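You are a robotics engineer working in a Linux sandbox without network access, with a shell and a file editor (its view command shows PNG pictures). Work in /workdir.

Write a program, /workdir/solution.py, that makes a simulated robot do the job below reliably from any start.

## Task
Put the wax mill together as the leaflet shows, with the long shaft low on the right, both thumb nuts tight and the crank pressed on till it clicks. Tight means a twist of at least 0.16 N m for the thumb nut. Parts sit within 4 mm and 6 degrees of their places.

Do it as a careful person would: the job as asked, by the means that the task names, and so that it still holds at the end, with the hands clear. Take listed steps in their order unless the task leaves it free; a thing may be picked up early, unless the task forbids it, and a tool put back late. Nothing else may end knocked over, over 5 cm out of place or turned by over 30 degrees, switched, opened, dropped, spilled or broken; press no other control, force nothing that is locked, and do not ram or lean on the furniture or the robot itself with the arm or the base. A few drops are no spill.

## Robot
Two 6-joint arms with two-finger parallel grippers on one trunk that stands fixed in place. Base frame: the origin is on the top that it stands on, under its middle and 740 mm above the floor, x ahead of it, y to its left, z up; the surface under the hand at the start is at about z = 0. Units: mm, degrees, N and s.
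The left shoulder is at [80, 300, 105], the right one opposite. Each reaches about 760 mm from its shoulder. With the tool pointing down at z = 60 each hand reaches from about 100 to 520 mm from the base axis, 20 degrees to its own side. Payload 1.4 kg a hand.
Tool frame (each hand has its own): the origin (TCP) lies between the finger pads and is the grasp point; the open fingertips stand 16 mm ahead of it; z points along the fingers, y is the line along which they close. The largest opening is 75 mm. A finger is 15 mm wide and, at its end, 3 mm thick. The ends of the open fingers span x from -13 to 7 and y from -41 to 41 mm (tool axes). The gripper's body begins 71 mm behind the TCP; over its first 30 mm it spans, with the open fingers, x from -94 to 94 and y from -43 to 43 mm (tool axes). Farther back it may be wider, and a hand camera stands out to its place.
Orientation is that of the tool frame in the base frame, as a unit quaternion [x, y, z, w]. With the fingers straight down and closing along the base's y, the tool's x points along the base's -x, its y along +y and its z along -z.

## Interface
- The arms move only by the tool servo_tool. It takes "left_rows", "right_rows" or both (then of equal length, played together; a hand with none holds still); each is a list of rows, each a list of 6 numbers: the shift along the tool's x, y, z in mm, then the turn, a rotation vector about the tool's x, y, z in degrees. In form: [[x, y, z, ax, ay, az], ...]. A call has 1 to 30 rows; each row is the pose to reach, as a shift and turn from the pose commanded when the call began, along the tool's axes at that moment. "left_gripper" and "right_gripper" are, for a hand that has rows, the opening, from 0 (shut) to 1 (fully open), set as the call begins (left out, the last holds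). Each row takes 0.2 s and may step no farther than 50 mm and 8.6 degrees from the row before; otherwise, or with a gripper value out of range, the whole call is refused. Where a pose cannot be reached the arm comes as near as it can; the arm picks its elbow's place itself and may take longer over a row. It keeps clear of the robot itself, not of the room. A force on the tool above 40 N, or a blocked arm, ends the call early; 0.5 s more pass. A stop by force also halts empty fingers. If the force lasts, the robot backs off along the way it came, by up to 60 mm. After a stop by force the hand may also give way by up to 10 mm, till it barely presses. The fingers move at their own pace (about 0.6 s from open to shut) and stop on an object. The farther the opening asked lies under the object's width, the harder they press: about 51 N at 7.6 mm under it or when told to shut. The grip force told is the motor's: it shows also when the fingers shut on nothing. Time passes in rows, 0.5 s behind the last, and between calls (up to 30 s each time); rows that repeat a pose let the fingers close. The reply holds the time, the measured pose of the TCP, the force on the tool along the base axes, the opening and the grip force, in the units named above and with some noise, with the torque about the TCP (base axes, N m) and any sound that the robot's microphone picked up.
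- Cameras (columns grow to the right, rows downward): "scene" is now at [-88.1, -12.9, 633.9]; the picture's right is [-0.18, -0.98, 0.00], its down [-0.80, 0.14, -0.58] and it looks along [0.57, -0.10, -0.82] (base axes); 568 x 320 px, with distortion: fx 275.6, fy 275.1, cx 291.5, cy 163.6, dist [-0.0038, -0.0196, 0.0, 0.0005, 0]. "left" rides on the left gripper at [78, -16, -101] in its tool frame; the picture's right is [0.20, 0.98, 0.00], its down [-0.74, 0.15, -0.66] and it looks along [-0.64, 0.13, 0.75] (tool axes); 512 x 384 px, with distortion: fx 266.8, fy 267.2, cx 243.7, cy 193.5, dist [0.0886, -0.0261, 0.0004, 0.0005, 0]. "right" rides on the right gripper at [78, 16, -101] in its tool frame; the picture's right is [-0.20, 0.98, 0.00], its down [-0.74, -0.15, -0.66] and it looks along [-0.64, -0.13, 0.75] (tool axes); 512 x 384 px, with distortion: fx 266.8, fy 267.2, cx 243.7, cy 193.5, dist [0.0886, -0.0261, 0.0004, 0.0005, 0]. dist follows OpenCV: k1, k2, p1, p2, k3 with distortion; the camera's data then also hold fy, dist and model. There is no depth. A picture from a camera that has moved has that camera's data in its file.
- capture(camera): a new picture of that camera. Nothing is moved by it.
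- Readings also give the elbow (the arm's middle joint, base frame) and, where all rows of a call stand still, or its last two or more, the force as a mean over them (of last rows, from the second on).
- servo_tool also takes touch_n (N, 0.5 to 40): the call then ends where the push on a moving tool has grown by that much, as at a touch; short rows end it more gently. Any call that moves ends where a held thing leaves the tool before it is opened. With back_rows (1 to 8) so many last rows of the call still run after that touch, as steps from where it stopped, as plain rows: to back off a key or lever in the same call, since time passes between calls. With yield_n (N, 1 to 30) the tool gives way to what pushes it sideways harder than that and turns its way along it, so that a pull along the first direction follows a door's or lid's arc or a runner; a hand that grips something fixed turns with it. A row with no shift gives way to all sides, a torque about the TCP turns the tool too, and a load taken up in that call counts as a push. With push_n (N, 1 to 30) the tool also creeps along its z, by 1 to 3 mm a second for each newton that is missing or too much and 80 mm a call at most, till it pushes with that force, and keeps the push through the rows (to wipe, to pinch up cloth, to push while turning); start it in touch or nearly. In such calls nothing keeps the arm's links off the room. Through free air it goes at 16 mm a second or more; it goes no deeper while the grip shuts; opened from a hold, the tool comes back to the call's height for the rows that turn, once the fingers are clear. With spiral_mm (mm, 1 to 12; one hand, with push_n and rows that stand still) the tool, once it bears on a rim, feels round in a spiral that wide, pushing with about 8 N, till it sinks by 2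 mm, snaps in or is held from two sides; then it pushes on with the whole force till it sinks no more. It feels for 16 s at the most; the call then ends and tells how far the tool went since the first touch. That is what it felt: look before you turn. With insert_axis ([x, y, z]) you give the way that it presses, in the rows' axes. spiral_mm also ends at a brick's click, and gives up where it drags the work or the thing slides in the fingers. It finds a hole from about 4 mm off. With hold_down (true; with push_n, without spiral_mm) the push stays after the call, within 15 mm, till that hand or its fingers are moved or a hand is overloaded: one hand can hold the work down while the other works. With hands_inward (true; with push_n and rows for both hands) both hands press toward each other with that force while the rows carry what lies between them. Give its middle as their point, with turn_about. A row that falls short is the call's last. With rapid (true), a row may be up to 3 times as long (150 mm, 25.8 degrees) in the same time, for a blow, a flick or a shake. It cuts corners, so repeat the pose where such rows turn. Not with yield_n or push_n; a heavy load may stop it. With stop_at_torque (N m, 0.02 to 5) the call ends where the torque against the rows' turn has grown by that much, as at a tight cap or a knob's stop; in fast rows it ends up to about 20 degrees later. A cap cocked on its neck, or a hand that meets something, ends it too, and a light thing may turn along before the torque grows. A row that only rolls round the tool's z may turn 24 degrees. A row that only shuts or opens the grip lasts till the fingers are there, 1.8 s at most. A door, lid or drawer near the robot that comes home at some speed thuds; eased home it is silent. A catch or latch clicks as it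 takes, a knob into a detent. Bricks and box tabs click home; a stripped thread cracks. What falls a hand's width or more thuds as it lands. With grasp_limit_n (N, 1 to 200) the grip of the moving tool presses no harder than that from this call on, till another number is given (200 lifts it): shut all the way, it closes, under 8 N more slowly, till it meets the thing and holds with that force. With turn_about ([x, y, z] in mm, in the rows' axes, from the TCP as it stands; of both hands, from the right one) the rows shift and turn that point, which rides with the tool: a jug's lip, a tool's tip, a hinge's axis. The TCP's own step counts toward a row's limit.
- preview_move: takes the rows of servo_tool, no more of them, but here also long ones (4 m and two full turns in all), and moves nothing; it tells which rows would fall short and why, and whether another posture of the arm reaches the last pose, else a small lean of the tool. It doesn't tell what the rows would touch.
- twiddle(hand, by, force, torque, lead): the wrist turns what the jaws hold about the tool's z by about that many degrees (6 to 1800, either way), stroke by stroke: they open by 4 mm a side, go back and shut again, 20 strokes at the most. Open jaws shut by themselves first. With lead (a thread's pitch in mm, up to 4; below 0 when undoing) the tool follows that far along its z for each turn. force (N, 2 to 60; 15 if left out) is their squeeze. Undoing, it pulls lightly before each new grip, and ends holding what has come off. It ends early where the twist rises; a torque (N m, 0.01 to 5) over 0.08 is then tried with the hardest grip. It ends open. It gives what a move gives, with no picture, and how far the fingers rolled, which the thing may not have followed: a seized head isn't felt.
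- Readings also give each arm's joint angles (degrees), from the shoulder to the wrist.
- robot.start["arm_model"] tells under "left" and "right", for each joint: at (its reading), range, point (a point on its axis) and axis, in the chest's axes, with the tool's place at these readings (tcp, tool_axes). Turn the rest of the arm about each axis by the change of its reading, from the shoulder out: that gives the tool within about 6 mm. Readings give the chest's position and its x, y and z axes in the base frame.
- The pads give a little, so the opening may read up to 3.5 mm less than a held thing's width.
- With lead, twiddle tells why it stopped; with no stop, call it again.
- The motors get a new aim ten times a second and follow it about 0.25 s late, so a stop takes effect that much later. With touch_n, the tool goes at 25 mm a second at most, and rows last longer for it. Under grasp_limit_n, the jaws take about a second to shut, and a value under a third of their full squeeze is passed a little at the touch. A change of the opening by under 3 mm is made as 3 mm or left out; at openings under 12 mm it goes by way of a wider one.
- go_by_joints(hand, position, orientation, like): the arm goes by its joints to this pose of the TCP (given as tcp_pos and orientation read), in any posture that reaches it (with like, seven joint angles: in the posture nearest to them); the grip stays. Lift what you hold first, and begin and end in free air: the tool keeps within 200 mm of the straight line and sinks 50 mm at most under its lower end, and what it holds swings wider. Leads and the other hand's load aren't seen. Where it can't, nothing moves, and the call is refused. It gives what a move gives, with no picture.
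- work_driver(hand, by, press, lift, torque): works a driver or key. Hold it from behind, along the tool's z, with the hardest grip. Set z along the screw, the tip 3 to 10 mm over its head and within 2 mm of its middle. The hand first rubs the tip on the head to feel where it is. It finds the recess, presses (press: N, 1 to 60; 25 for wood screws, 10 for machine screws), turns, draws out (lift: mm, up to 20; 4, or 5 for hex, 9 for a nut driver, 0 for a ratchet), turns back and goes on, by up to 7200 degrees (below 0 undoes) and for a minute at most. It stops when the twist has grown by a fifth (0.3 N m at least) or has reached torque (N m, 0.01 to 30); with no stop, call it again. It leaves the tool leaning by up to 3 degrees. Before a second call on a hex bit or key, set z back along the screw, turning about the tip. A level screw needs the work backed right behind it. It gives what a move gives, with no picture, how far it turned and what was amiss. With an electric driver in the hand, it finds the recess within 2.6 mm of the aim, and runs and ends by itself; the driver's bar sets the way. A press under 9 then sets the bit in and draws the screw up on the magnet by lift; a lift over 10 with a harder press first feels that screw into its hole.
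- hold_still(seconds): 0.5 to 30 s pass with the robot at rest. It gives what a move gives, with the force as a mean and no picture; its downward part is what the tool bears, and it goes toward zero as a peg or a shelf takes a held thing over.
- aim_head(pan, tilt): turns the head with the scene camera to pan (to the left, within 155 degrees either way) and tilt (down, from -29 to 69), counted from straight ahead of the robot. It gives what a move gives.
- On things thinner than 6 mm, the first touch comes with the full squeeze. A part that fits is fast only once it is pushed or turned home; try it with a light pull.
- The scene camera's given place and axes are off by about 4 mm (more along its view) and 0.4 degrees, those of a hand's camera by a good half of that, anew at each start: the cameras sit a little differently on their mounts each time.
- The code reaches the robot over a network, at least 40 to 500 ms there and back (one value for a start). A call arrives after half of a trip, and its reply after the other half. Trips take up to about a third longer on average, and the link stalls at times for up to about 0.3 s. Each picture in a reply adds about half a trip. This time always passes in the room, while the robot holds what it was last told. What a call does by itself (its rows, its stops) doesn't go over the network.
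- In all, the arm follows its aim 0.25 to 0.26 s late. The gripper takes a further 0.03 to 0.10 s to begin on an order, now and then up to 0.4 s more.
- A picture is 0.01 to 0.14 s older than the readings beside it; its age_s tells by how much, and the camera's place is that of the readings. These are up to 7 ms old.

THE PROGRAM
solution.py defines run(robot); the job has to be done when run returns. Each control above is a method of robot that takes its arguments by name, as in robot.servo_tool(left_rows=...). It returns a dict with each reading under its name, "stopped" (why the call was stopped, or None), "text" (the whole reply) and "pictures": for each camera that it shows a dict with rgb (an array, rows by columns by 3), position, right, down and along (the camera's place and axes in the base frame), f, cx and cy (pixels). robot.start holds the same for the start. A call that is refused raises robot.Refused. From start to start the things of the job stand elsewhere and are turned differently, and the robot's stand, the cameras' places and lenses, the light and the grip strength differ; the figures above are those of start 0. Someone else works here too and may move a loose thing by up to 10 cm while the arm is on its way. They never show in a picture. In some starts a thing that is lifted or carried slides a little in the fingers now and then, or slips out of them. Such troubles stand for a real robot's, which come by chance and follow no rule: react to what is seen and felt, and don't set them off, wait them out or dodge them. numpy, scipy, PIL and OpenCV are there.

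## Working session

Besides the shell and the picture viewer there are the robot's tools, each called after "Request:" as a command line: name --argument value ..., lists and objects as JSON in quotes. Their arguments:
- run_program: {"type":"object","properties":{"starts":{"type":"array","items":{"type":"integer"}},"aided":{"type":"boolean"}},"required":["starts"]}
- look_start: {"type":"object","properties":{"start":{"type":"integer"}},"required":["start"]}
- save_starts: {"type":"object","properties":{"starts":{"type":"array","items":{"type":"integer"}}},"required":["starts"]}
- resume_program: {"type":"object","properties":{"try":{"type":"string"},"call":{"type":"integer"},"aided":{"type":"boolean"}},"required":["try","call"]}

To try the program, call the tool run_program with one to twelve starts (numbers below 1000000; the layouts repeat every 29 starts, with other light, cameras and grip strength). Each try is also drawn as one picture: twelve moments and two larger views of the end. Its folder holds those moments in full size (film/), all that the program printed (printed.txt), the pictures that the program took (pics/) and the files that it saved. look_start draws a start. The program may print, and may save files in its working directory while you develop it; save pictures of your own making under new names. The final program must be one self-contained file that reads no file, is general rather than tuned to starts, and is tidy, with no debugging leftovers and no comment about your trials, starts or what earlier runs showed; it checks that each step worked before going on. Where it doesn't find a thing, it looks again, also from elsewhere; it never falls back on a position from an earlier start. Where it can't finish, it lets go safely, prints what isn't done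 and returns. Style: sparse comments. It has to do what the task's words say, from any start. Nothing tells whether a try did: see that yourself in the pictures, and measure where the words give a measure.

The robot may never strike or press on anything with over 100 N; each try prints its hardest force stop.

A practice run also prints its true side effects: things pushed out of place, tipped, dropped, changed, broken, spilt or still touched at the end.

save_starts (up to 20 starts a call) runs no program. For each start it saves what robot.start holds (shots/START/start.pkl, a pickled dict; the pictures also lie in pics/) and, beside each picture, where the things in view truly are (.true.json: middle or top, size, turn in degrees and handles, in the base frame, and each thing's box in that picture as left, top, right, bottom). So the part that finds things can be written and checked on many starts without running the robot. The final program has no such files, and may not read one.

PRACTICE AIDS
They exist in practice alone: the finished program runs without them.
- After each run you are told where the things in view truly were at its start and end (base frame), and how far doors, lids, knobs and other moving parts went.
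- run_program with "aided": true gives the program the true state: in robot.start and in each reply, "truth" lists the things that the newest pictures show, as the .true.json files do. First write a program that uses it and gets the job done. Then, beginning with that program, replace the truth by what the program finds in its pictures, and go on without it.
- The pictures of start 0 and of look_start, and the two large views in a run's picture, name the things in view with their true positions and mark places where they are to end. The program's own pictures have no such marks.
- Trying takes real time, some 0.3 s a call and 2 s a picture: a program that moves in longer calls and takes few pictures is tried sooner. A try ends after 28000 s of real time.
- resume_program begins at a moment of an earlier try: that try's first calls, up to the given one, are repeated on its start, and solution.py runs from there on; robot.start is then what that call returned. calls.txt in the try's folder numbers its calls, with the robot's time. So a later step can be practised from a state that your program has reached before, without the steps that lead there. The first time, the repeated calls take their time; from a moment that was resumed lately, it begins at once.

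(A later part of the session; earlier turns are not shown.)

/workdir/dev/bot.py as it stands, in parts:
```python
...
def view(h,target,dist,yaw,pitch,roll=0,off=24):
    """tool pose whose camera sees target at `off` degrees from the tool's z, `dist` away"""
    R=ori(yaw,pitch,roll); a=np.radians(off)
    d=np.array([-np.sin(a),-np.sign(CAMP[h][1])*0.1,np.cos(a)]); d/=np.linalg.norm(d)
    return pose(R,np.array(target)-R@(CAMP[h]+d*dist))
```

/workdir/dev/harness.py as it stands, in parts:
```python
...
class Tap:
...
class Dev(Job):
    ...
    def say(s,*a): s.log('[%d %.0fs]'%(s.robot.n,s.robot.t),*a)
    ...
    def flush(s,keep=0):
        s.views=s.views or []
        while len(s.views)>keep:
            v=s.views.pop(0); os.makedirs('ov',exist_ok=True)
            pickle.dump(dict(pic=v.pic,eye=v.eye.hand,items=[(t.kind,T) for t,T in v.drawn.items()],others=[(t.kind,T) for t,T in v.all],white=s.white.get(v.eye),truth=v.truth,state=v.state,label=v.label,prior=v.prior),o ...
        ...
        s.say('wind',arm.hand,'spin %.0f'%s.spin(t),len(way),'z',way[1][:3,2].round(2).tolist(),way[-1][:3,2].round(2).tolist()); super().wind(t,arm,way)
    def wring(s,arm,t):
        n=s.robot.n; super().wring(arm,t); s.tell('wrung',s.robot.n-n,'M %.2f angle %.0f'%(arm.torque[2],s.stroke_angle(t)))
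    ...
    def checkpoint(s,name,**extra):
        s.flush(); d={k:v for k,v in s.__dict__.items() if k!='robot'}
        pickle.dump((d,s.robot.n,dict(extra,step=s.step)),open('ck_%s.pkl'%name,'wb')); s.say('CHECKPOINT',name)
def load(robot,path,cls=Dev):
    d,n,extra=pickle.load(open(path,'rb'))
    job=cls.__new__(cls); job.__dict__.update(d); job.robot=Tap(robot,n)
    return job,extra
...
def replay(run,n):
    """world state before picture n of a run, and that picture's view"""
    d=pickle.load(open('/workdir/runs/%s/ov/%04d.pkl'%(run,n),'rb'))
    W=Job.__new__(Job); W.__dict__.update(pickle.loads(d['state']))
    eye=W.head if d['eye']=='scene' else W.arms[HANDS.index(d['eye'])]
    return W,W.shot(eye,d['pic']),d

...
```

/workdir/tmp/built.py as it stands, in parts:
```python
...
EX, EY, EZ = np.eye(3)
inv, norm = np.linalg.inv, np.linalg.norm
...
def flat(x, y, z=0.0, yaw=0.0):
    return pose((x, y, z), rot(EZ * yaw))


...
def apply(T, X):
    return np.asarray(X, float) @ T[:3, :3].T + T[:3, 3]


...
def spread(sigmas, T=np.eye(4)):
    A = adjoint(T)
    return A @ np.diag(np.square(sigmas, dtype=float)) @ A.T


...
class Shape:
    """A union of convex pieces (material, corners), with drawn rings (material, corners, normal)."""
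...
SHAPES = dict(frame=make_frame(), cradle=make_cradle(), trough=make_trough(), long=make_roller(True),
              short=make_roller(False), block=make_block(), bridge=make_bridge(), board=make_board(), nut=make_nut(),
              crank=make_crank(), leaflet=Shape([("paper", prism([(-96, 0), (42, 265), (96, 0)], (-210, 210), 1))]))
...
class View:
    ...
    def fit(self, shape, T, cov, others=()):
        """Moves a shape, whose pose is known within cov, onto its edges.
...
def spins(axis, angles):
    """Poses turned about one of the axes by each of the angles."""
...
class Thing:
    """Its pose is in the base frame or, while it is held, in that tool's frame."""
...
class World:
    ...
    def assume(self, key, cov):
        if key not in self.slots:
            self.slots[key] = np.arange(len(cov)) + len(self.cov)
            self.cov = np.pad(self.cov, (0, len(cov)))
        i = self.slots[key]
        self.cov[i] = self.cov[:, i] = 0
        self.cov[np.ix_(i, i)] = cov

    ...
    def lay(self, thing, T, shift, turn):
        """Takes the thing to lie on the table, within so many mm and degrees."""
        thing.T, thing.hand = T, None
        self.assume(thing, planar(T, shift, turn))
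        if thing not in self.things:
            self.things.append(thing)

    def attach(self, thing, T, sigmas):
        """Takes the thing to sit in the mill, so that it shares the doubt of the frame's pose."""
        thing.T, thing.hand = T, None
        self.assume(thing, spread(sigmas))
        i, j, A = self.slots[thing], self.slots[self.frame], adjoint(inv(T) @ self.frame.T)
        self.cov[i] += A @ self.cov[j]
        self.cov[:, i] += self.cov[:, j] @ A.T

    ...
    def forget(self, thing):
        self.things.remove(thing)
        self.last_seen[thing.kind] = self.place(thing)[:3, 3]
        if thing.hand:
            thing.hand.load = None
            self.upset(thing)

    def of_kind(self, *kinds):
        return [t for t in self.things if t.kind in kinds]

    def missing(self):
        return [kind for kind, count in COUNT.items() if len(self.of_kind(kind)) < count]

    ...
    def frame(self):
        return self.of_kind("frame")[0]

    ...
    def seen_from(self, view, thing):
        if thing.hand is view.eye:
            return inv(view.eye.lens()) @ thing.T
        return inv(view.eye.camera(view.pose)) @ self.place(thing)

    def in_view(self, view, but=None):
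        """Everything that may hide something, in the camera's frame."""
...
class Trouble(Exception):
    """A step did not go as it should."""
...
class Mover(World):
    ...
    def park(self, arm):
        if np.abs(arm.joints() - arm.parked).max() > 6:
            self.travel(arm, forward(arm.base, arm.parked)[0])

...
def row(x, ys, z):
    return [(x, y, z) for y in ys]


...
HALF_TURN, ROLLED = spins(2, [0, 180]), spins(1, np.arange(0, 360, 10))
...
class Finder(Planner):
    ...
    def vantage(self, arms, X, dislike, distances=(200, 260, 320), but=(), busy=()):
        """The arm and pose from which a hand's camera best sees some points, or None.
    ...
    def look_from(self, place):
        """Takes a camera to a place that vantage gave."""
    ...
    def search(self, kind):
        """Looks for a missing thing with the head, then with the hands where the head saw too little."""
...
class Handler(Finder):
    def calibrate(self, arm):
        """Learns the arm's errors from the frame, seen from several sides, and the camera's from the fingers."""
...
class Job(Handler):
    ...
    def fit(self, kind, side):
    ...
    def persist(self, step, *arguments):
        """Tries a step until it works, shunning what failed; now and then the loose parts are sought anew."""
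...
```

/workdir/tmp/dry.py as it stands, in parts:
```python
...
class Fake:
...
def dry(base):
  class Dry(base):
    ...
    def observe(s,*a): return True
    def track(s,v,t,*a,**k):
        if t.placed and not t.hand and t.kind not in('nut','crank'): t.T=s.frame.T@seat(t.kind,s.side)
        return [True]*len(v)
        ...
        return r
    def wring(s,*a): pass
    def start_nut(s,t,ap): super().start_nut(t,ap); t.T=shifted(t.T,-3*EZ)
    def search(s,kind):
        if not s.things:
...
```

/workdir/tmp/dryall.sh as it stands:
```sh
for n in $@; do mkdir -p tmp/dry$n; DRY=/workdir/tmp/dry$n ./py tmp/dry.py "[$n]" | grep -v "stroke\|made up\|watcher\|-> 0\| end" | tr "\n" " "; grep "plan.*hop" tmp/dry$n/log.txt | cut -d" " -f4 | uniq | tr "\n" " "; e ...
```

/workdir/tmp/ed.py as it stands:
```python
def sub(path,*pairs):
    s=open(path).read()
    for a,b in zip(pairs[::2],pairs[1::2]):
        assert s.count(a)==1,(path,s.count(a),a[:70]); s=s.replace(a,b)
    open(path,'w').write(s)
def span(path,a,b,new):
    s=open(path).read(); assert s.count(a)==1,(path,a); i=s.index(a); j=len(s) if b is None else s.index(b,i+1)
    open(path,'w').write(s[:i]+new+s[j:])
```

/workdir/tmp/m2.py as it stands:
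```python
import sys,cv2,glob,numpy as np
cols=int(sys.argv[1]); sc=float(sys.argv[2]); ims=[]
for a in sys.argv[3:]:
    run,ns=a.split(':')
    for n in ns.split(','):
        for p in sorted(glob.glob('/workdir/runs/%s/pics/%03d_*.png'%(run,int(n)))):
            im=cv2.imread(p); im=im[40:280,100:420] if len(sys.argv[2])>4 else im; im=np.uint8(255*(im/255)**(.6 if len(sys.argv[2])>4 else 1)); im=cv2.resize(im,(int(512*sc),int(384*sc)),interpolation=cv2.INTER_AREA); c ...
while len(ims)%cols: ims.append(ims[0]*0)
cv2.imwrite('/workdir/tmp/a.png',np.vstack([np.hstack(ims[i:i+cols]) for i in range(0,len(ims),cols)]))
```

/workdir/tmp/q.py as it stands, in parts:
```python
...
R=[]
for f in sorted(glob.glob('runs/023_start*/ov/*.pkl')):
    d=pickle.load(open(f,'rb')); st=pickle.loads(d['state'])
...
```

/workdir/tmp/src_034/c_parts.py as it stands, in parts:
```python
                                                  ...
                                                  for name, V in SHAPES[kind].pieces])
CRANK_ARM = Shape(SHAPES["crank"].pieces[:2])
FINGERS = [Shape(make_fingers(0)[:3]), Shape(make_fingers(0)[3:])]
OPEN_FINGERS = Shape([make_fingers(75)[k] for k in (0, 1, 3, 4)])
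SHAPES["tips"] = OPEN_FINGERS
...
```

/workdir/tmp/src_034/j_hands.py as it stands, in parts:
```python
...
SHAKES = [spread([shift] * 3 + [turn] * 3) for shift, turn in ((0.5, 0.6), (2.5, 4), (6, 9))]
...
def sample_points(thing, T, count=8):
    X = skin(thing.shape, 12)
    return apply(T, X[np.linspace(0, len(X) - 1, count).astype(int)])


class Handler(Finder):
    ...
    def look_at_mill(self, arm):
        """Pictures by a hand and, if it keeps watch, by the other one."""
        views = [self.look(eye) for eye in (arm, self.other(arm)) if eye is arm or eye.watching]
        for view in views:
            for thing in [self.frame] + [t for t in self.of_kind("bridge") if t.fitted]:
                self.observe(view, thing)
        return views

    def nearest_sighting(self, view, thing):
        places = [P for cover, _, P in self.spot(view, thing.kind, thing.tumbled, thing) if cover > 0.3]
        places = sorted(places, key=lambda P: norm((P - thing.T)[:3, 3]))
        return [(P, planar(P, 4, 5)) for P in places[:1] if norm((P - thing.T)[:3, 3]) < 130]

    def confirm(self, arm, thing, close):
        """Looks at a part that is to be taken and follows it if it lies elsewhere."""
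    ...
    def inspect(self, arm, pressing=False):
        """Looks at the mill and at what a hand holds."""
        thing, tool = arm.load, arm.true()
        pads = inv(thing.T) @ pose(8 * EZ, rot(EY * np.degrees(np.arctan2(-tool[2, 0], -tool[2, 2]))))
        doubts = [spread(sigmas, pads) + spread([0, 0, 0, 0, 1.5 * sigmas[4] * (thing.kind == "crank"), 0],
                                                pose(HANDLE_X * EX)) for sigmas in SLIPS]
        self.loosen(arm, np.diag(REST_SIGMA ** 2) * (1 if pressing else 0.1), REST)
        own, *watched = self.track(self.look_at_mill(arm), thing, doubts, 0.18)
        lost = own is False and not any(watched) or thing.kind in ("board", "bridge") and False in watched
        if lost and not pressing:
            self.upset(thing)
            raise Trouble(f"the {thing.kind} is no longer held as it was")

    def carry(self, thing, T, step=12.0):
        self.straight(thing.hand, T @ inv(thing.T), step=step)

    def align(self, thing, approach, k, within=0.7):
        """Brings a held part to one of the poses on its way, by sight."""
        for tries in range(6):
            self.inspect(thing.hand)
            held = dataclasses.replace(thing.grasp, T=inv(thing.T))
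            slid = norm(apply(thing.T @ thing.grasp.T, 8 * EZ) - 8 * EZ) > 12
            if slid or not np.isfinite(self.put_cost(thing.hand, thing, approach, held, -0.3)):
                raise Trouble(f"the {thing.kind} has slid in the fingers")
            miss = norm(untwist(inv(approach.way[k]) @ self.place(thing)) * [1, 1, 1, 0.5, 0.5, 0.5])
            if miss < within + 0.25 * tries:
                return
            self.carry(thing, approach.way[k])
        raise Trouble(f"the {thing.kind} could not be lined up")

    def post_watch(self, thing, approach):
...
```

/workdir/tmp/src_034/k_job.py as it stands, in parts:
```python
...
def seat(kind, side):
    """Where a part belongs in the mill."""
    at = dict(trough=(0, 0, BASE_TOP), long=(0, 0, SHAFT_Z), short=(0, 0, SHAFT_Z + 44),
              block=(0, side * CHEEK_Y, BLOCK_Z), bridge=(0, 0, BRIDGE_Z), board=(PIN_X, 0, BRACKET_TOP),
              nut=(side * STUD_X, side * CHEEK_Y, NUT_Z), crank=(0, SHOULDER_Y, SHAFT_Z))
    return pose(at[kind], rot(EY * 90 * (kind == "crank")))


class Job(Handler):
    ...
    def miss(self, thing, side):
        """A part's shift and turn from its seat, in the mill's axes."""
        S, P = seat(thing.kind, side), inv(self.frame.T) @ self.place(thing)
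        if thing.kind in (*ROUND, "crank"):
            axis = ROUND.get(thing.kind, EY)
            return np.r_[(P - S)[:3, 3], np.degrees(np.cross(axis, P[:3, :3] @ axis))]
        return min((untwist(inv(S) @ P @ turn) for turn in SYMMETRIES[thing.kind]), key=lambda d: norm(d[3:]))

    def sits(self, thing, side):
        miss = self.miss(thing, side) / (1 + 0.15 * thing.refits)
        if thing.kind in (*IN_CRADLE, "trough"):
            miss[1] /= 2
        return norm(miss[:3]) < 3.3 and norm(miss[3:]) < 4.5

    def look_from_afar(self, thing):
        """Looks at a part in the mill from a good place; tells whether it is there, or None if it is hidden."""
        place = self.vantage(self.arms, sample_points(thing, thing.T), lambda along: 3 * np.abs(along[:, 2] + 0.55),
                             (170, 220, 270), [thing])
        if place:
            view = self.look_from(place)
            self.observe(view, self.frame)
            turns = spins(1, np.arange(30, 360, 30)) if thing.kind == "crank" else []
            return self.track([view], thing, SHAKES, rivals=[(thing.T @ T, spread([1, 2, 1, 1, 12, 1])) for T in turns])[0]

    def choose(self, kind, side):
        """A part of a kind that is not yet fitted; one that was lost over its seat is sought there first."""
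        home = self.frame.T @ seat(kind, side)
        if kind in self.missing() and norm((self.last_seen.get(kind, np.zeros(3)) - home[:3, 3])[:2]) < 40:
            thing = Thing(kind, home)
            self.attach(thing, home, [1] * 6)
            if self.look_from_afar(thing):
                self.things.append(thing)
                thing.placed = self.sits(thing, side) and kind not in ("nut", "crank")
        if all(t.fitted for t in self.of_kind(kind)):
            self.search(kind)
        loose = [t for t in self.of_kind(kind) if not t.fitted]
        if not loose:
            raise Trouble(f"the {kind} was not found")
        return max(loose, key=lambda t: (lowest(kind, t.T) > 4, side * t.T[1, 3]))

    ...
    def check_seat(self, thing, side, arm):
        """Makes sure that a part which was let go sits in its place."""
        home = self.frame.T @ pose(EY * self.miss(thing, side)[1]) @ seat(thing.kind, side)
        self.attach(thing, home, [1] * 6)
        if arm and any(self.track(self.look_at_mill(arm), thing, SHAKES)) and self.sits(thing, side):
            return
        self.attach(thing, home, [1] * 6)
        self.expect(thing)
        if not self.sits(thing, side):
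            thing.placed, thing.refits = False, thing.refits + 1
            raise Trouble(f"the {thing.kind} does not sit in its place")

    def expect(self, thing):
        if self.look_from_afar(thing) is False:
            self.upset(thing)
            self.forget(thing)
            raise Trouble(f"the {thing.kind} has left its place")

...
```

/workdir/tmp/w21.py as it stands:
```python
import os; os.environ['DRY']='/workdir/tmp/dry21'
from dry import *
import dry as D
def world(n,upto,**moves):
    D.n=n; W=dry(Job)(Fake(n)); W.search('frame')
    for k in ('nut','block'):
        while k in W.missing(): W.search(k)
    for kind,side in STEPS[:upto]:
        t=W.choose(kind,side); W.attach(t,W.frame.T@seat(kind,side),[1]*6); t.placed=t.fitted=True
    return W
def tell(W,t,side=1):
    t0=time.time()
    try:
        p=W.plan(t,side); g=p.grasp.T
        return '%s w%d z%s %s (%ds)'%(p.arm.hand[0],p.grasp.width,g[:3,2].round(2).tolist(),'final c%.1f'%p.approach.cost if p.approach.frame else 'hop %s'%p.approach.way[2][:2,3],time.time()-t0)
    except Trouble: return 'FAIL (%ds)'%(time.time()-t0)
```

```bash
cd /workdir; ls runs/034_start1015/pics | grep png | sed 's/.png//; s/_left/l/; s/_right/r/; s/_scene/s/' | head -130 | tr '\n' ' '; head -3 runs/034_start1015/calls.txt; cat src/d_vision.py | sed -n 60,207p
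```

```text
000l 000r 000s 005s 008l 011l 014l 018r 021r 023r 028l 031l 035l 038l 040l 043l 045l 047l 050l 055l 057l 060l 065l 069l 070r 074l 083r 087l 089l 094l 097l 1000r 1002r 1008s 1010r 1012r 1016r 1019r 1020l 1022r 1023l 1025r 1026l 1028r 1029l 1031r 1032l 1034r 1035l 1056r 105r 107r 112r 116r 117l 119r 120l 124r 132l 135l 138l 140l 144l 148l 149r 151l 152r 154l 155r 158l 159r 161l 162r 164l 165r 167l 168r 171l 172r 174l 175r 177l 178r 180l 181r 186l 187r 190l 192l 197l 201l 202r 204l 205r 208l 209r 211l 212r 214l 215r 217l 218r 220l 221r 226l 227r 230l 232l 236l 240l 241r 243l 244r 246l 247r 249l 250r 252l 253r 255l 256r 258l 259r 262l 263r 265l 266r 270l 271r 274r 1 2.7 s servo_tool
2 5.4 s servo_tool
3 6.7 s aim_head
        X = apply(T, box(*zip(shape.low, shape.high)))
        slack = X[:, 2:] * (self.size / 2 + 40) / self.f
        return not ((X[:, :2] > slack).all(0) | (X[:, :2] < -slack).all(0)).any() and X[:, 2].max() > 0

    def mask(self, bodies, materials=()):
        """Zero where none of the bodies is; else one, or the number of the listed material."""
        M = np.zeros(self.rgb.shape[:2], np.uint8)
        for shape, T in bodies:
            X = apply(T, shape.corners)
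            uv, first = np.int32(np.round(np.clip(self.project(X), -2000, 2000) * 8)), 0
            for name, V in shape.pieces:
                own = slice(first, first + len(V))
                first += len(V)
                if X[own, 2].min() > 5 and (name in materials or not materials):
                    value = materials.index(name) + 1 if materials else 1
                    cv2.fillConvexPoly(M, cv2.convexHull(uv[own]), value, shift=3)
        return M

    @staticmethod
    def cast(bodies, D):
        """Depth, surface number, material and plane of what each ray meets first."""
        depth, surface = np.full(len(D), np.inf), np.full(len(D), -1)
        material, plane = np.full(len(D), "", "U8"), np.zeros((len(D), 4))
        for k, (shape, T) in enumerate(bodies):
            t, face = shape.cast(inv(T)[:3, 3], D @ T[:3, :3])
            hit = t < depth
            face = face[hit]
            depth[hit], surface[hit] = t[hit], shape.group[face] + 1000 * k
            material[hit], plane[hit] = shape.material[face], shape.planes[face] @ inv(T)
        return depth, surface, material, plane

    def outline(self, shape, T, others=(), step=4.0, skip=()):
        """Points on the shape's visible edges, with the materials on both sides of each."""
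        i, j, f, g, sharp = shape.edges.T
        front = shape.planes @ inv(T)[:, 3] > 0
        C = apply(T, shape.corners)
        use = (front[f] != front[g]) | (front[f] & (sharp > 0))
        use = np.flatnonzero(use & (np.minimum(C[i, 2], C[j, 2]) > 10) & ~np.isin(shape.material[f], skip))
        length = np.minimum(norm(self.project(C[i[use]]) - self.project(C[j[use]]), axis=1), 600)
        count = np.diff(np.r_[0, np.floor(np.cumsum(length) / step)]).astype(int)
        edge = np.repeat(use, count)
        t = np.concatenate([(np.arange(n) + 0.5) / max(n, 1) for n in count] + [[]])[:, None]
        X = C[i[edge]] * (1 - t) + C[j[edge]] * t
        uv = self.project(X)
        n = (self.project(X + 0.01 * (C[j[edge]] - C[i[edge]])) - uv)[:, ::-1] * [1, -1]
        n /= norm(n, axis=1, keepdims=True) + 1e-12
        ok = self.inside(uv, 4)
        edge, t, X, uv, n = edge[ok], t[ok], X[ok], uv[ok], n[ok]
        if not len(X):
            return None
        D = X / X[:, 2:]
        side = np.c_[n / self.f, np.zeros(len(n))]
        rays = np.vstack([D + s * side for s in (0, -0.4, 0.4, -2.2, 2.2)])
        depth, surface, material, plane = (a.reshape(5, len(X), *a.shape[1:])
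                                           for a in self.cast([(shape, T), *others], rays))
        ring = sharp[edge] == 2
        own = (surface[1:3] >= 0) & (surface[1:3] < 1000)
        crease = (plane[1, :, :3] * plane[2, :, :3]).sum(1) < 0.95
        differ = crease | (np.abs(plane[1, :, 3] - plane[2, :, 3]) > 8) | (material[1] != material[2])
        ok = (depth[0] > X[:, 2] - 0.7) & own.any(0) & (differ | ring)
        ok &= (depth[1:3].min(0) > X[:, 2] - 6) & (np.abs(depth[1:3] - X[:, 2]).min(0) < 8)
        ok &= (material[1] == material[3]) & (material[2] == material[4])
        lone = (surface[1] == surface[3]) & (surface[2] == surface[4])
        ok &= lone | (material[1] != material[2])
        if ok.sum() < 6:
            return None
        return dict(X=apply(inv(T), X[ok]), uv=uv[ok], n=n[ok], sides=material[1:3, ok], edge=edge[ok], t=t[ok],
                    weight=np.where(lone[ok], 1.0, 0.4))

    def sample(self, image, uv):
        uv = uv.astype(np.float32)
        return cv2.remap(image, uv[..., 0], uv[..., 1], cv2.INTER_LINEAR, borderMode=cv2.BORDER_REPLICATE)

    def peaks(self, e, reach, count=6):
        """The places across each edge point that look most like that edge, and how much they do."""
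        s = np.arange(-2 * reach - 5, 2 * reach + 6) / 2
        line = e["uv"][:, None] + s[:, None] * e["n"][:, None]
        along = e["n"][:, None, ::-1] * [1, -1]
        tone = sum(self.sample(self.tone, line + k * along) for k in (-1.2, 0, 1.2)) / 3
        step = tone[:, 5:-3] - tone[:, 3:-5]
        grey = step.mean(2, keepdims=True)
        S = np.sqrt(grey[..., 0] ** 2 + 2 * ((step - grey) ** 2).sum(2))
        worth = S ** 2 / (S ** 2 + 20)
        tint = self.sample(self.tint, line)
        for material in SURE_COLOURS:
            rows = np.flatnonzero((e["sides"] == material).any(0))
            if len(rows):
                p = likeness(tint[rows], material)
                pale = np.maximum(p, likeness(tint[rows] * PALLOR, material))
                a, b = (e["sides"][k, rows, None] == material for k in (0, 1))
                lighter = (tint[rows, 8:, 2] - tint[rows, :-8, 2]) * (material == "iron")
                fits = np.where(a, pale[:, :-8], 1 - 0.75 * p[:, :-8] * (lighter > -0.35))
                fits *= np.where(b, pale[:, 8:], 1 - 0.75 * p[:, 8:] * (lighter < 0.35))
                fits = np.where(a & b, np.maximum(fits, 0.6 * np.maximum(p[:, :-8], p[:, 8:])), fits)
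                worth[rows] *= 0.1 + 0.9 * fits
        a, b, c = S[:, :-2], S[:, 1:-1], S[:, 2:]
        worth = np.where((b >= a) & (b > c) & self.inside(line[:, 5:-5], 1), worth[:, 1:-1], 0)
        place = s[5:-5] + np.clip(0.25 * (a - c) / np.minimum(a - 2 * b + c, -1e-6), -0.25, 0.25)
        best = np.argsort(-worth * (1 + 0.002 * b), 1)[:, :count]
        return np.take_along_axis(place, best, 1), np.take_along_axis(worth, best, 1)

    def slopes(self, e, T):
        """Pixels that each edge point moves across its edge for a small motion of the shape."""
        X = apply(T, e["X"])
        g = np.stack([((self.project(X + 0.01 * a) - self.project(X)) * e["n"]).sum(1) for a in T[:3, :3].T], 1) * 100
        return np.c_[g, np.cross(e["X"], g) * np.pi / 180]

    def fit(self, shape, T, cov, others=()):
        """Moves a shape, whose pose is known within cov, onto its edges.

        Returns the motion, its covariance, the share of the edges that was met and their length in pixels."""
        firm, d, doubt = inv(cov), np.zeros(6), cov
        extent = np.ptp(np.clip(self.project(apply(T, shape.corners)), 0, self.size), axis=0).sum()
        step = float(np.clip(extent / 70, 1.5, 6))
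        for turn in range(4):
            now = T @ twist(d)
            e = self.outline(shape, now, others, step)
            if e is None:
                return np.zeros(6), cov, 0.0, 0.0
            J = self.slopes(e, now)
            sigma = np.sqrt(((J @ doubt) * J).sum(1)).max()
            reach = int(np.clip(2.6 * sigma + 3, 4, 60))
            place, worth = self.peaks(e, reach, min(reach // 2 + 2, 9))
            weight = e["weight"] * min(step / 4, 40 / e["weight"].sum())
            moves = np.zeros((1, 6))
            if sigma > 1.5:
                moves = np.random.default_rng(turn).multivariate_normal(np.zeros(6), doubt * 1.3, 3000)
                moves[:300] *= 0.3
                s = np.arange(-reach, reach + 1)
                blur = np.clip(sigma / 5, 1.2, 3.5)
                table = (worth[..., None] * np.exp(-0.5 * ((s - place[..., None]) / blur) ** 2)).max(1)
                index = np.clip(np.rint(moves @ J.T).astype(int) + reach, 0, 2 * reach)
                score = table[np.arange(len(J)), index] @ weight - 0.2 * (((d + moves) @ firm) * (d + moves)).sum(1)
                moves = moves[np.argsort(-score)[:24]]
            for width in np.geomspace(np.clip(sigma / 3, 1.2, 4), 0.7, 9):
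                miss = place - (moves @ J.T)[..., None]
                near = worth * np.exp(-0.5 * (miss / width) ** 2)
                share = near / (near.sum(2, keepdims=True) + 0.2) * (weight / width ** 2)[:, None]
                H = (J.T * share.sum(2)[:, None]) @ J + firm
                pull = (share * miss).sum(2) @ J - (d + moves) @ firm
                moves = moves + np.linalg.solve(H, pull[..., None])[..., 0]
            met = (worth * np.exp(-0.5 * (place - (moves @ J.T)[..., None]) ** 2 / 1.2)).max(2)
            best = np.argmax(met @ weight - 0.2 * (((d + moves) @ firm) * (d + moves)).sum(1))
            d = untwist(twist(d) @ twist(moves[best]))
            doubt = 2 * inv(H[best]) + 0.01 * cov
            if turn and np.abs(J @ moves[best]).max() < 1:
                break
        return d, inv(H[best]), met[best] @ weight / weight.sum(), len(J) * step
```

View /workdir/runs/034_start1015/film.png

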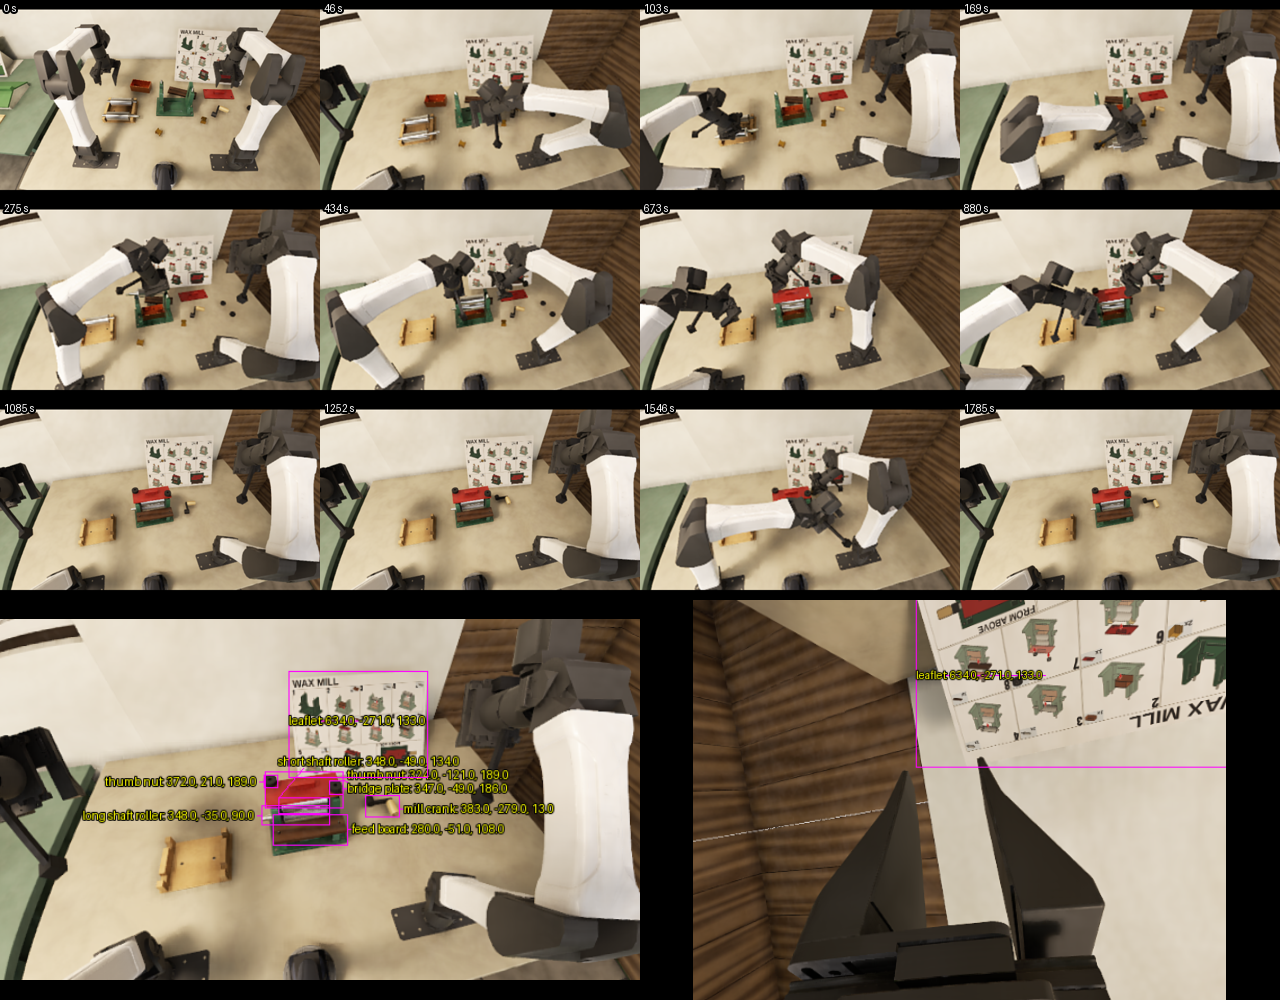

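```bash
cd /workdir; ./py tmp/m2.py 5 0.6 034_start1015:69,70,74,83,87,89,94,97,105,107,112,116,117,119,120,124,132,135,138,140,144,148,149,186,187
```

```text
(no output)
```

View /workdir/tmp/a.png

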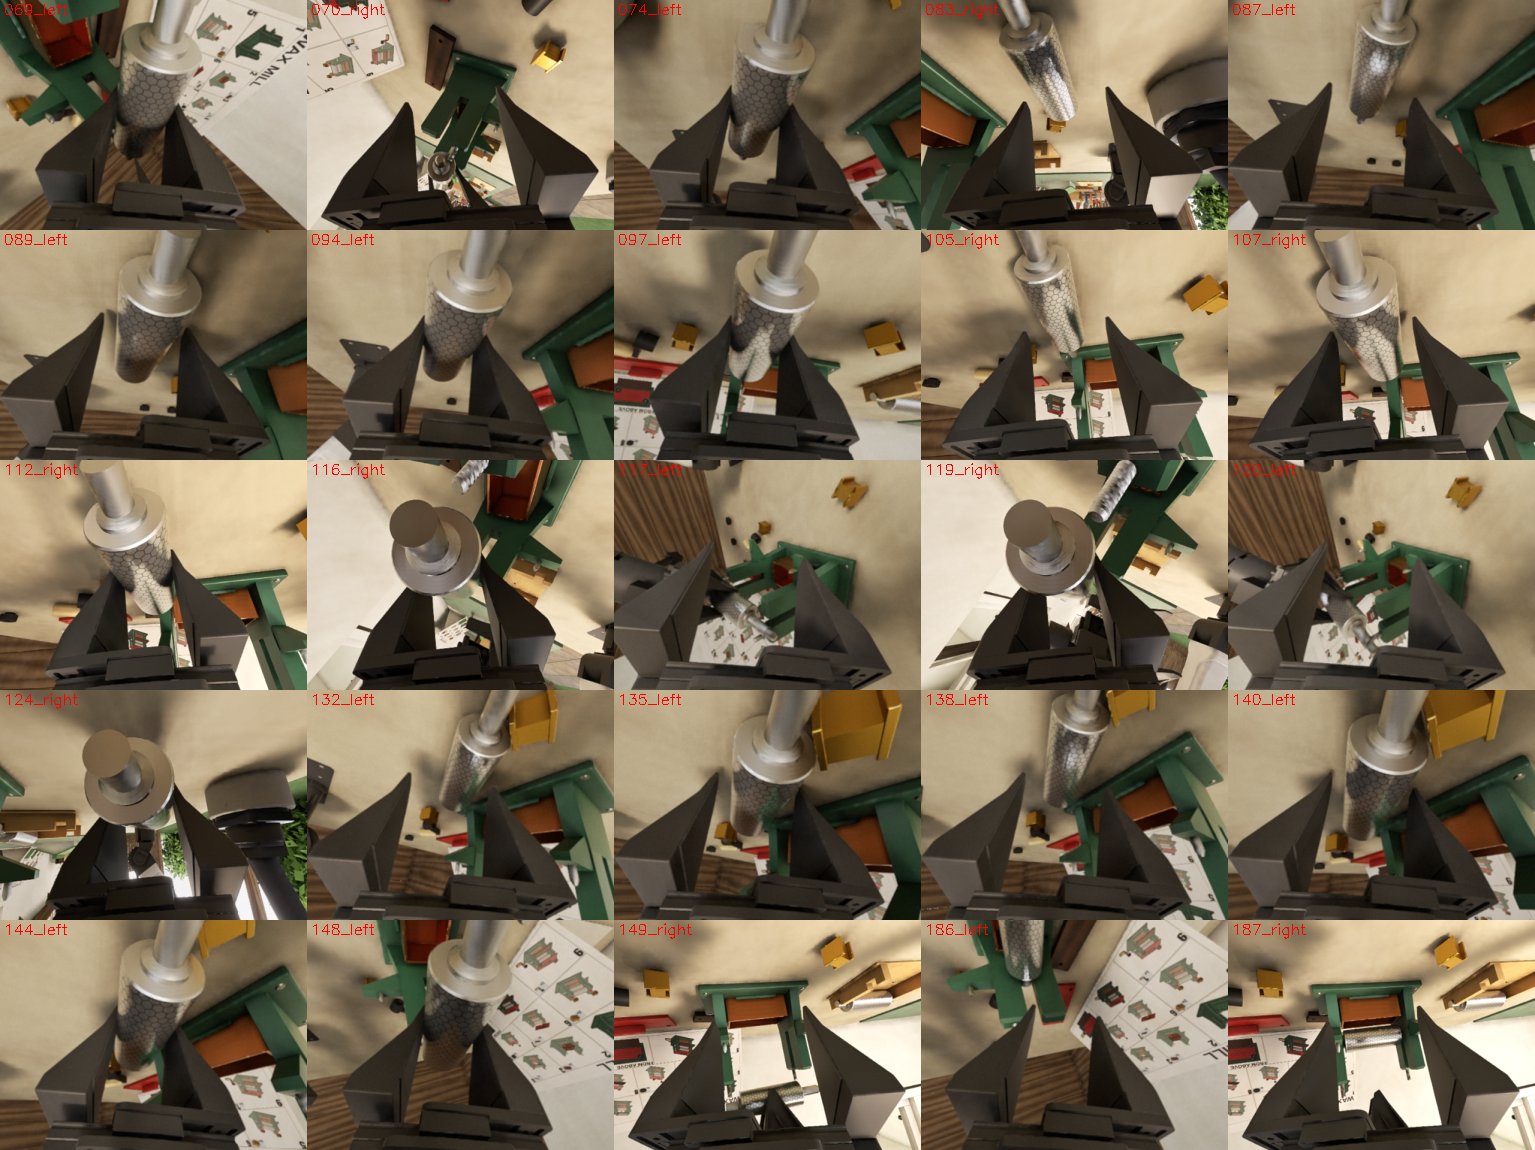

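```bash
cd /workdir; cat > tmp/t.py <<'E'
import os; os.environ['DRY']='1'
from harness import *
import sys
P=SHAPES['long'].pieces
ENDS=Shape(P[3:]); BODY=Shape(P[:3])
def ev(W,view,t):
    T=W.seen_from(view,t); others=W.in_view(view,t)+[(BODY,T)]; out=[]
    for turn in HALF_TURN:
        _,_,share,length=view.fit(ENDS,T@turn,spread([.5,1,.5,.4,.1,.4]),others); out.append((share,length))
    return out
rows=[]
for r in sorted(glob.glob('runs/02[34]_start*'))[int(sys.argv[1])::2]:
    line=[]
    for f in sorted(glob.glob(r+'/ov/*.pkl')):
        n=int(f[-8:-4])
        if n>330: break
        d=pickle.load(open(f,'rb'))
        if 'long' not in [k for k,_ in d['items']] or d['eye']=='scene': continue
        W,v,d=replay(r[5:],n); t=W.of_kind('long')[0]
        T=[T for k,T in d['items'] if k=='long'][0]
        if t.fitted: continue
        W.seen_from=lambda view,th,T=T,t=t,f=W.seen_from: T if th is t else f(view,th)
        o=ev(W,v,t); tag='o' if t.hand is v.eye else 'w' if t.hand else 'p' if t.placed else 't'
        rows.append((r,n,tag,o)); line.append('%s%d'%(tag,(o[0][0]-.4)*o[0][1]-(o[1][0]-.4)*o[1][1]))
    print(r[5:],' '.join(line),flush=True)
pickle.dump(rows,open('tmp/ends%s.pkl'%sys.argv[1],'wb'))
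E
(./py tmp/t.py 0 & ./py tmp/t.py 1; wait) 2>&1 | cut -c1-220
```

```text
023_start1 t3 t-20 o-29 o0 w31 o-6 w8 o-4 w23 o8 w17 o-5 w22 o4 w23 o-10 w18 o1 w33 o0 w5 o0 w5 o0 w22 o0 w27 p0 p24
023_start12 t35 t11 o26 o26 t2 t-36 o-32 o-18 w32 o-16 w42 o-8 w26 o-19 w27 o-20 w31 o1 w37 o29 w31 o33 w27 o28 w40 p20 p33
023_start17 t6 t55 o52 o51 w13 o27 w0 o37 w17 o42 w27 o47 w3 o33 w2 o19 w22 o12 w38 o14 w54 p2 p61
023_start35 t18 t61 o70 o40 w32 o38 w11 o38 w16 o49 w24 o42 w19 o27 w23 o38 w29 o15 w9 o23 w0 o13 w0 p2 p0
023_start19 t15 t-17 o-41 o0 w3 o-15 w0 o0 w41 o-1 w46 o5 w35 o-1 w42 o-7 w45 o7 w20 o0 w21 o0 w38 o0 w38 o0 w36 o0 w29 o0 w32 o6 w47 o0 w44 o11 w42 o7 w37 o6 w25 o0 w23 o0 w39 o0 w35 o0 w38 o0 w41 o0 w35 o0 w37 o0 w38 p
023_start39 t20 t46 o19 o29 w53 o17 w34 o51 w47 o62 w51 o54 w52 o57 w45 o92 w35 o113 w30 o110 w19 o116 w21 p0 p9 p18
023_start40 t27 t29 o25 o31 t12 t-27 o-40 o-16 w21 o-5 w21 o-6 w15 o-6 w9 o-16 w14 o-24 w31 o-8 w23 o28 w19 o48 w23 o43 w25 p14 p30
023_start43 t51 t50 o7 o26 w0 o37 w0 o36 w4 o41 w8 o52 w1 o100 w0 o93 w12 o87 w8 p0 p12
023_start42 t16 t-15 o-60 o-10 w15 o-21 w0 o-1 w36 o-1 w35 o0 w51 o0 w39 o-19 w36 o0 w32 o0 w41 o0 w34 p0 p25
023_start45 t12 t39 o34 o42 w0 o37 w13 o29 w4 o34 w17 o40 w17 o28 w15 o31 w14 o23 w13 o15 w0 o17 w0 p6 p0
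023_start44 t30 t37 o27 o27 w12 o39 w6 o49 w22 o55 w26 o50 w24 o57 w38 o50 w33 o92 w24 o89 w23 o84 w11 p0 p17
024_start29 t16 t-32 o-48 o-5 w7 o-6 w0 o-3 w26 o-8 w27 o-2 w24 o10 w31 o-8 w23 o0 w31 o0 w24 o0 w30 p0 p33
023_start8 t9 t-21 o-43 o-1 w25 o21 t24 t9 t13 o13 o2 w38 o2 w43 o-1 w37 o0 w33 o2 w32 o-1 w28 o14 w35 o11 w30 o6 w31 o11 w43 p0 p40
024_start32 t23 t-3 o-12 o-25 w26 o-19 w28 o-26 w27 o-19 w25 o-19 w24 o-16 w19 o-12 w33 o-2 w25 o21 w18 o57 w20 o49 w11 o45 w28 p0 p30
024_start31 t-2 t41 o2 o26 w29 o13 w28 o20 w24 o38 w20 o32 w23 o42 w21 o30 w16 o34 w12 o49 w27 o83 w13 o84 w24 o83 w21 p0 p31
024_start34 t19 t6 o17 o13 w44 o8 w42 o25 w45 o46 w53 o38 w59 o41 w49 o22 w51 o31 w34 o82 w37 o75 w13 o79 w18 p0 p10
024_start33 t14 t-4 o-44 o7 w6 o18 t6 t15 o22 o16 w31 o9 w21 o10 w2 o9 w6 o9 w2 o12 w7 o39 w9 o56 w7 o11 w0 o5 w0 o5 w16 p0 p15
024_start38 t10 t1 o-15 o0 w-1 o5 w0 o3 w21 o2 w47 o5 w42 o4 w41 o8 w22 o13 w22 o-5 t14 t23 t11 o5 o7 w9 o2 w18 o-2 w14 o3 w12 o5 w16 o5 w7 o-2 w6 o0 w0 o0 w0 o0 w7 p0 p5
024_start36 t3 t55 o12 o34 w33 o10 w30 o30 w25 o27 w21 o32 w37 o30 w32 o38 w31 o36 w37 o58 w33 o81 w13 o85 w12 o84 w29 p17 p25
024_start47 t12 t35 o22 o31 w36 o33 w35 o35 w43 o42 w35 o48 w36 o50 w42 o79 w30 o88 w28 o84 w35 p0 p33
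024_start41 t15 t27 o19 o15 t2 t-7 o-16 o-6 w37 o-6 w35 o-7 w32 o-13 w32 o-12 w24 o-25 w37 o1 w24 o1 w29 o1 w29 p14 p34
024_start64 t-7 t37 t6 t-10 o-42 o-13 w34 o-45 w21 o-3 w21 o-9 w13 o-4 w19 o-9 w20 o-3 w22 o12 w25 o16 w11 o15 w25 o16 w26 p0 p22
024_start48 t2 t-5 o-29 o-18 w16 o-11 w26 o-15 w22 o-5 w24 o-2 w23 o2 w23 o-15 w27 o-23 w27 o-14 w12 o-2 w12 o60 w4 o46 w0 o55 w0 p14 p0
024_start77 t14 t-21 o-21 o-4 w12 o-4 w27 o2 w11 o-8 w21 o-8 w15 o7 w18 o0 w16 o-2 w5 o0 w0 o-1 w0 o-3 w0 o53 w0 p16 p0
```

```bash
cd /workdir; cat > tmp/e.py <<'E'
from ed import *
sub('src/c_parts.py','''CRANK_ARM = Shape(SHAPES["crank"].pieces[:2])
''','''CRANK_ARM = Shape(SHAPES["crank"].pieces[:2])
ROLLER_BODY, SHAFT_ENDS = Shape(SHAPES["long"].pieces[:3]), Shape(SHAPES["long"].pieces[3:])
''')
sub('src/j_hands.py','''        places = sorted(places, key=lambda P: norm((P - thing.T)[:3, 3]))
''','''        places = sorted(places, key=lambda P: norm((P - thing.T)[:3, 3]))
        if thing.kind == "long":
            places = [P @ HALF_TURN[int(P[:3, 1] @ thing.T[:3, 1] < 0)] for P in places]
''','''        own, *watched = self.track(self.look_at_mill(arm), thing, doubts, 0.18)
''','''        views = self.look_at_mill(arm)
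        own, *watched = self.track(views, thing, doubts, 0.18)
''','''            raise Trouble(f"the {thing.kind} is no longer held as it was")
''','''            raise Trouble(f"the {thing.kind} is no longer held as it was")
        if thing.kind == "long" and any(watched) and not pressing:
            self.check_shaft(thing, views[1:])

    def check_shaft(self, thing, views):
        """Tells whether pictures from aside prove the long shaft to be at the end of its roller where it is thought."""
        lead = 0
        for view in views:
            T = self.seen_from(view, thing)
            others = self.in_view(view, thing) + [(ROLLER_BODY, T)]
            for sign, turn in zip((1, -1), HALF_TURN):
                share, length = view.fit(SHAFT_ENDS, T @ turn, spread([0.5, 1, 0.5, 0.4, 0.1, 0.4]), others)[2:]
                lead += sign * (share - 0.4) * length
        if lead < -12:
            thing.T, thing.placed = thing.T @ HALF_TURN[1], False
            self.assume(thing, SHAKES[1])
            raise Trouble("the long shaft is on the wrong side")
        return lead > 12
''')
span('src/k_job.py','''        if arm and any(self.track(self.look_at_mill(arm), thing, SHAKES)) and self.sits''',"    def expect(",'''        views = self.look_at_mill(arm) if arm else []
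        if not (views and any(self.track(views, thing, SHAKES)) and self.sits(thing, side)):
            self.attach(thing, home, [1] * 6)
            self.expect(thing)
        if not self.sits(thing, side):
            thing.placed, thing.refits = False, thing.refits + 1
            raise Trouble(f"the {thing.kind} does not sit in its place")
        if thing.kind == "long" and not self.check_shaft(thing, views):
            self.check_shaft(thing, self.views_of(thing, apply(home, row(0, (-88, -98, -108), 0)), home[:3, 1]))

''')
span('src/k_job.py',"    def look_from_afar(","    def choose(",'''    def views_of(self, thing, X, across=np.zeros(3)):
        """A picture of some points of a part in the mill, taken across a direction; none if there is no place for it."""
        place = self.vantage(self.arms, X, lambda along: 3 * np.abs(along[:, 2] + 0.55) + 5 * np.abs(along @ across),
                             (170, 220, 270), [thing])
        views = [self.look_from(place)] if place else []
        for view in views:
            self.observe(view, self.frame)
        return views

    def look_from_afar(self, thing):
        """Looks at a part in the mill from a good place; tells whether it is there, or None if it is hidden."""
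        if views := self.views_of(thing, sample_points(thing, thing.T)):
            turns = spins(1, np.arange(30, 360, 30)) if thing.kind == "crank" else []
            return self.track(views, thing, SHAKES, rivals=[(thing.T @ T, spread([1, 2, 1, 1, 12, 1])) for T in turns])[0]

''')
sub('src/k_job.py','''            return np.r_[(P - S)[:3, 3], np.degrees(np.cross(axis, P[:3, :3] @ axis))]
''','''            backwards = thing.kind == "long" and P[1, 1] < 0
            return np.r_[(P - S)[:3, 3], np.degrees(np.cross(axis, P[:3, :3] @ axis)) + 180 * backwards * EZ]
''')
sub('tmp/dry.py',"    def wring(s,*a): pass\n","    def wring(s,*a): pass\n    def check_shaft(s,t,v): return False\n")
sub('dev/harness.py',"    def wring(s,arm,t):","""    def check_shaft(s,t,v):
        r=super().check_shaft(t,v); s.say('shaft',r); return r
    def wring(s,arm,t):""")
E
./py tmp/e.py; cat > tmp/t.py <<'E'
from w21 import *
for n in (0,12,21,3,16):
    W=world(n,1); t=W.choose('long',1); home=W.frame.T@seat('long',1)
    W.attach(t,home@HALF_TURN[1],[1]*6)
    pl=W.vantage(W.arms,apply(home,row(0,(-88,-98,-108),0)),lambda along:3*np.abs(along[:,2]+.55)+5*np.abs(along@home[:3,1]),(170,220,270),[t])
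    print(n,tell(W,t),pl and (pl[0].hand,(inv(W.frame.T)@pl[1]@pl[0].mount)[:3,3]))
E
./py tmp/t.py; bash tmp/dryall.sh 0; grep -n "18[0-9] \|19[0-2] " runs/034_start1015/calls.txt | head -14 | tr '\n' ';'
```

```text
made up nut
0 l w44 z[0.0, 0.42, -0.91] hop [319.2 105. ] (3s) ('right', array([-220.2,  -73.2,  247.6]))
12 r w44 z[0.0, -0.42, -0.91] hop [ 327.7 -167.9] (3s) ('left', array([-224.9, -114.2,  242.1]))
21 r w44 z[0.0, 0.34, -0.94] final c0.0 (0s) ('right', array([-258.2, -103.6,  175.2]))
made up nut
3 l w44 z[0.0, 0.42, -0.91] hop [319.2 105. ] (3s) ('right', array([-220.2,  -73.2,  247.6]))
16 r w44 z[0.0, -0.42, -0.91] hop [465.8  35. ] (3s) ('right', array([-224.9,  -81.8,  242.1]))
start 0 18 s 
180:180 372.7 s capture;181:181 372.9 s capture;182:182 376.9 s servo_tool;183:183 377.0 s capture;184:184 377.2 s capture;185:185 381.8 s servo_tool;186:186 381.9 s capture;187:187 382.1 s capture;188:188 385.5 s servo_tool;189:189 387.0 s servo_tool;190:190 388.7 s servo_tool;191:191 388.8 s capture;192:192 389.0 s capture;
```

```bash
cd /workdir; cat runs/034_start1015/pics/186_left.json | head -c 400; echo; awk '{printf "%s:%s%s ",$1,int($2),substr($4,1,1)}' runs/034_start1015/calls.txt | cut -d' ' -f95-200; ls runs/034_start1015/pics/*.png | sed 's/.*\///' | sort -n | awk -F_ '$1>0{n++; if($1==186) print n}'; awk '$4=="capture"{n++; if(n>=62&&n<=70) printf "%d@%d ",n,$1}' runs/034_start1015/calls.txt
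```

```text
{"position": [324.5, 58.3, 270.5], "right": [0.9477, 0.2031, 0.2462], "down": [-0.1291, -0.4616, 0.8776], "along": [0.2919, -0.8635, -0.4112], "f": 266.8, "cx": 243.7, "cy": 193.5, "fy": 267.2, "dist": [0.0886, -0.0261, 0.0004, 0.0005, 0], "model": "radial", "age_s": 0.109}
95:217c 96:227s 97:233s 98:233c 99:237s 100:239s 101:240s 102:241s 103:247s 104:251s 105:251c 106:256s 107:256c 108:259s 109:261s 110:261c 111:264s 112:264c 113:266s 114:268s 115:269s 116:269c 117:275s 118:279s 119:279c 120:279c 121:283s 122:283c 123:284c 124:287s 125:288c 126:288c 127:292s 128:292c 129:292c 130:296s 131:296c 132:296c 133:300s 134:300c 135:300c 136:304s 137:304c 138:305c 139:308s 140:308c 141:308c 142:312s 143:312c 144:312c 145:316s 146:316c 147:316c 148:320s 149:320c 150:320c 151:324s 152:325s 153:328s 154:328c 155:328c 156:332s 157:335s 158:336c 159:338s 160:338c 161:340s 162:342s 163:343s 164:343c 165:351s 166:352s 167:356s 168:356c 169:356c 170:360s 171:360c 172:360c 173:365s 174:365c 175:365c 176:368s 177:368c 178:369c 179:372s 180:372c 181:372c 182:376s 183:377c 184:377c 185:381s 186:381c 187:382c 188:385s 189:387s 190:388s 191:388c 192:389c 193:393s 194:396s 195:396c 196:400s 197:400c 198:401s 199:403s 200:404s
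64
62@149 63@150 64@154 65@155 66@158 67@160 68@164 69@168 70@169 
```

```bash
cd /workdir; cat > solution.py <<'E'
import sys; sys.path[:0]=['/workdir/dev']
from harness import *
def run(robot):
    job=Dev(Tap(robot,157))
    try:
        job.search('frame')
        for t in job.of_kind('trough','long','short','cradle'): job.forget(t)
        F=job.frame.T
        for k,P in (('cradle',flat(-35,290)),('short',flat(10,290,30))): job.lay(Thing(k,F@P),F@P,3,2)
        for k in ('trough','long'):
            t=Thing(k,F); job.things.append(t); job.attach(t,F@seat(k,1),[1]*6); t.placed=True; t.fitted=k=='trough'
        for a in job.arms: job.calibrate(a)
        job.tell('missing',job.missing())
        job.step=1; job.checkpoint('1')
        job.tell('result',job.persist(job.fit,'long',1))
        job.persist(lambda:[job.park(a) for a in job.arms])
    except Exception: traceback.print_exc(file=sys.stdout,limit=-3)
    job.flush(); job.tell('end')
E
echo $(( $(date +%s) + 4200 )) > tmp/stop_at
```

```text
(no output)
```

Request:
resume_program --try "034_start1015" --call 157

```text
start 1015: the program crashed; ended at 336 s after 0 calls; force stops 0; side effects: none; picture: runs/035_start1015/film.png
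truly, at the start (base frame, mm): copper trough middle [485.0, 151.0, 23.0], turned 81.0 degrees; long shaft roller middle [268.0, 225.0, 30.0], turned 90.0 degrees; short shaft roller middle [358.0, 240.0, 30.0], turned -90.0 degrees; bearing block middle [258.0, -195.0, 15.0], turned -16.0 degrees; bearing block middle [189.0, 30.0, 15.0], turned 56.0 degrees; bridge plate middle [447.0, -315.0, 14.0], turned 89.0 degrees; feed board middle [451.0, -98.0, 6.0], turned -106.0 degrees; thumb nut middle [344.0, -466.0, 9.0], turned -66.0 degrees; mill crank middle [311.0, -293.0, 13.0], turned -27.0 degrees; leaflet middle [634.0, -271.0, 133.0], turned -95.0 degrees
truly, at the end (base frame, mm): copper trough middle [347.0, -50.0, 35.0], turned 90.0 degrees; long shaft roller middle [348.0, -36.0, 90.0], turned -180.0 degrees; short shaft roller middle [358.0, 240.0, 30.0], turned -90.0 degrees; bearing block middle [258.0, -195.0, 15.0], turned -16.0 degrees; bearing block middle [198.0, 37.0, 15.0], turned 67.0 degrees; bridge plate middle [447.0, -315.0, 14.0], turned 89.0 degrees; feed board middle [451.0, -98.0, 6.0], turned -106.0 degrees; thumb nut middle [344.0, -466.0, 9.0], turned -66.0 degrees; thumb nut middle [260.0, -481.0, 9.0], turned -122.0 degrees; mill crank middle [311.0, -293.0, 13.0], turned -27.0 degrees; leaflet middle [634.0, -271.0, 133.0], turned -95.0 degrees
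Traceback (most recent call last):
  File "solution.py", line 4, in run
    job=Dev(Tap(robot,157))
  File "/workdir/src/i_find.py", line 31, in __init__
    super().__init__(robot)
    ~~~~~~~~~~~~~~~~^^^^^^^
  File "/workdir/src/g_motion.py", line 65, in __init__
    super().__init__(robot.start)
    ~~~~~~~~~~~~~~~~^^^^^^^^^^^^^
  File "/workdir/src/f_world.py", line 90, in __init__
    self.arms, self.head = [Arm(hand, start) for hand in HANDS], Head()
                            ~~~^^^^^^^^^^^^^
  File "/workdir/src/f_world.py", line 35, in __init__
    self.mount = inv(self.read) @ View(start["pictures"][hand]).pose
                                       ~~~~~~~~~~~~~~~~~^^^^^^
KeyError: 'left'
```

```bash
cd /workdir; grep -v "^    \|held" runs/035_start1015/log.txt | cut -c1-150 | tail -32
```

```text
grep: runs/035_start1015/log.txt: No such file or directory
```

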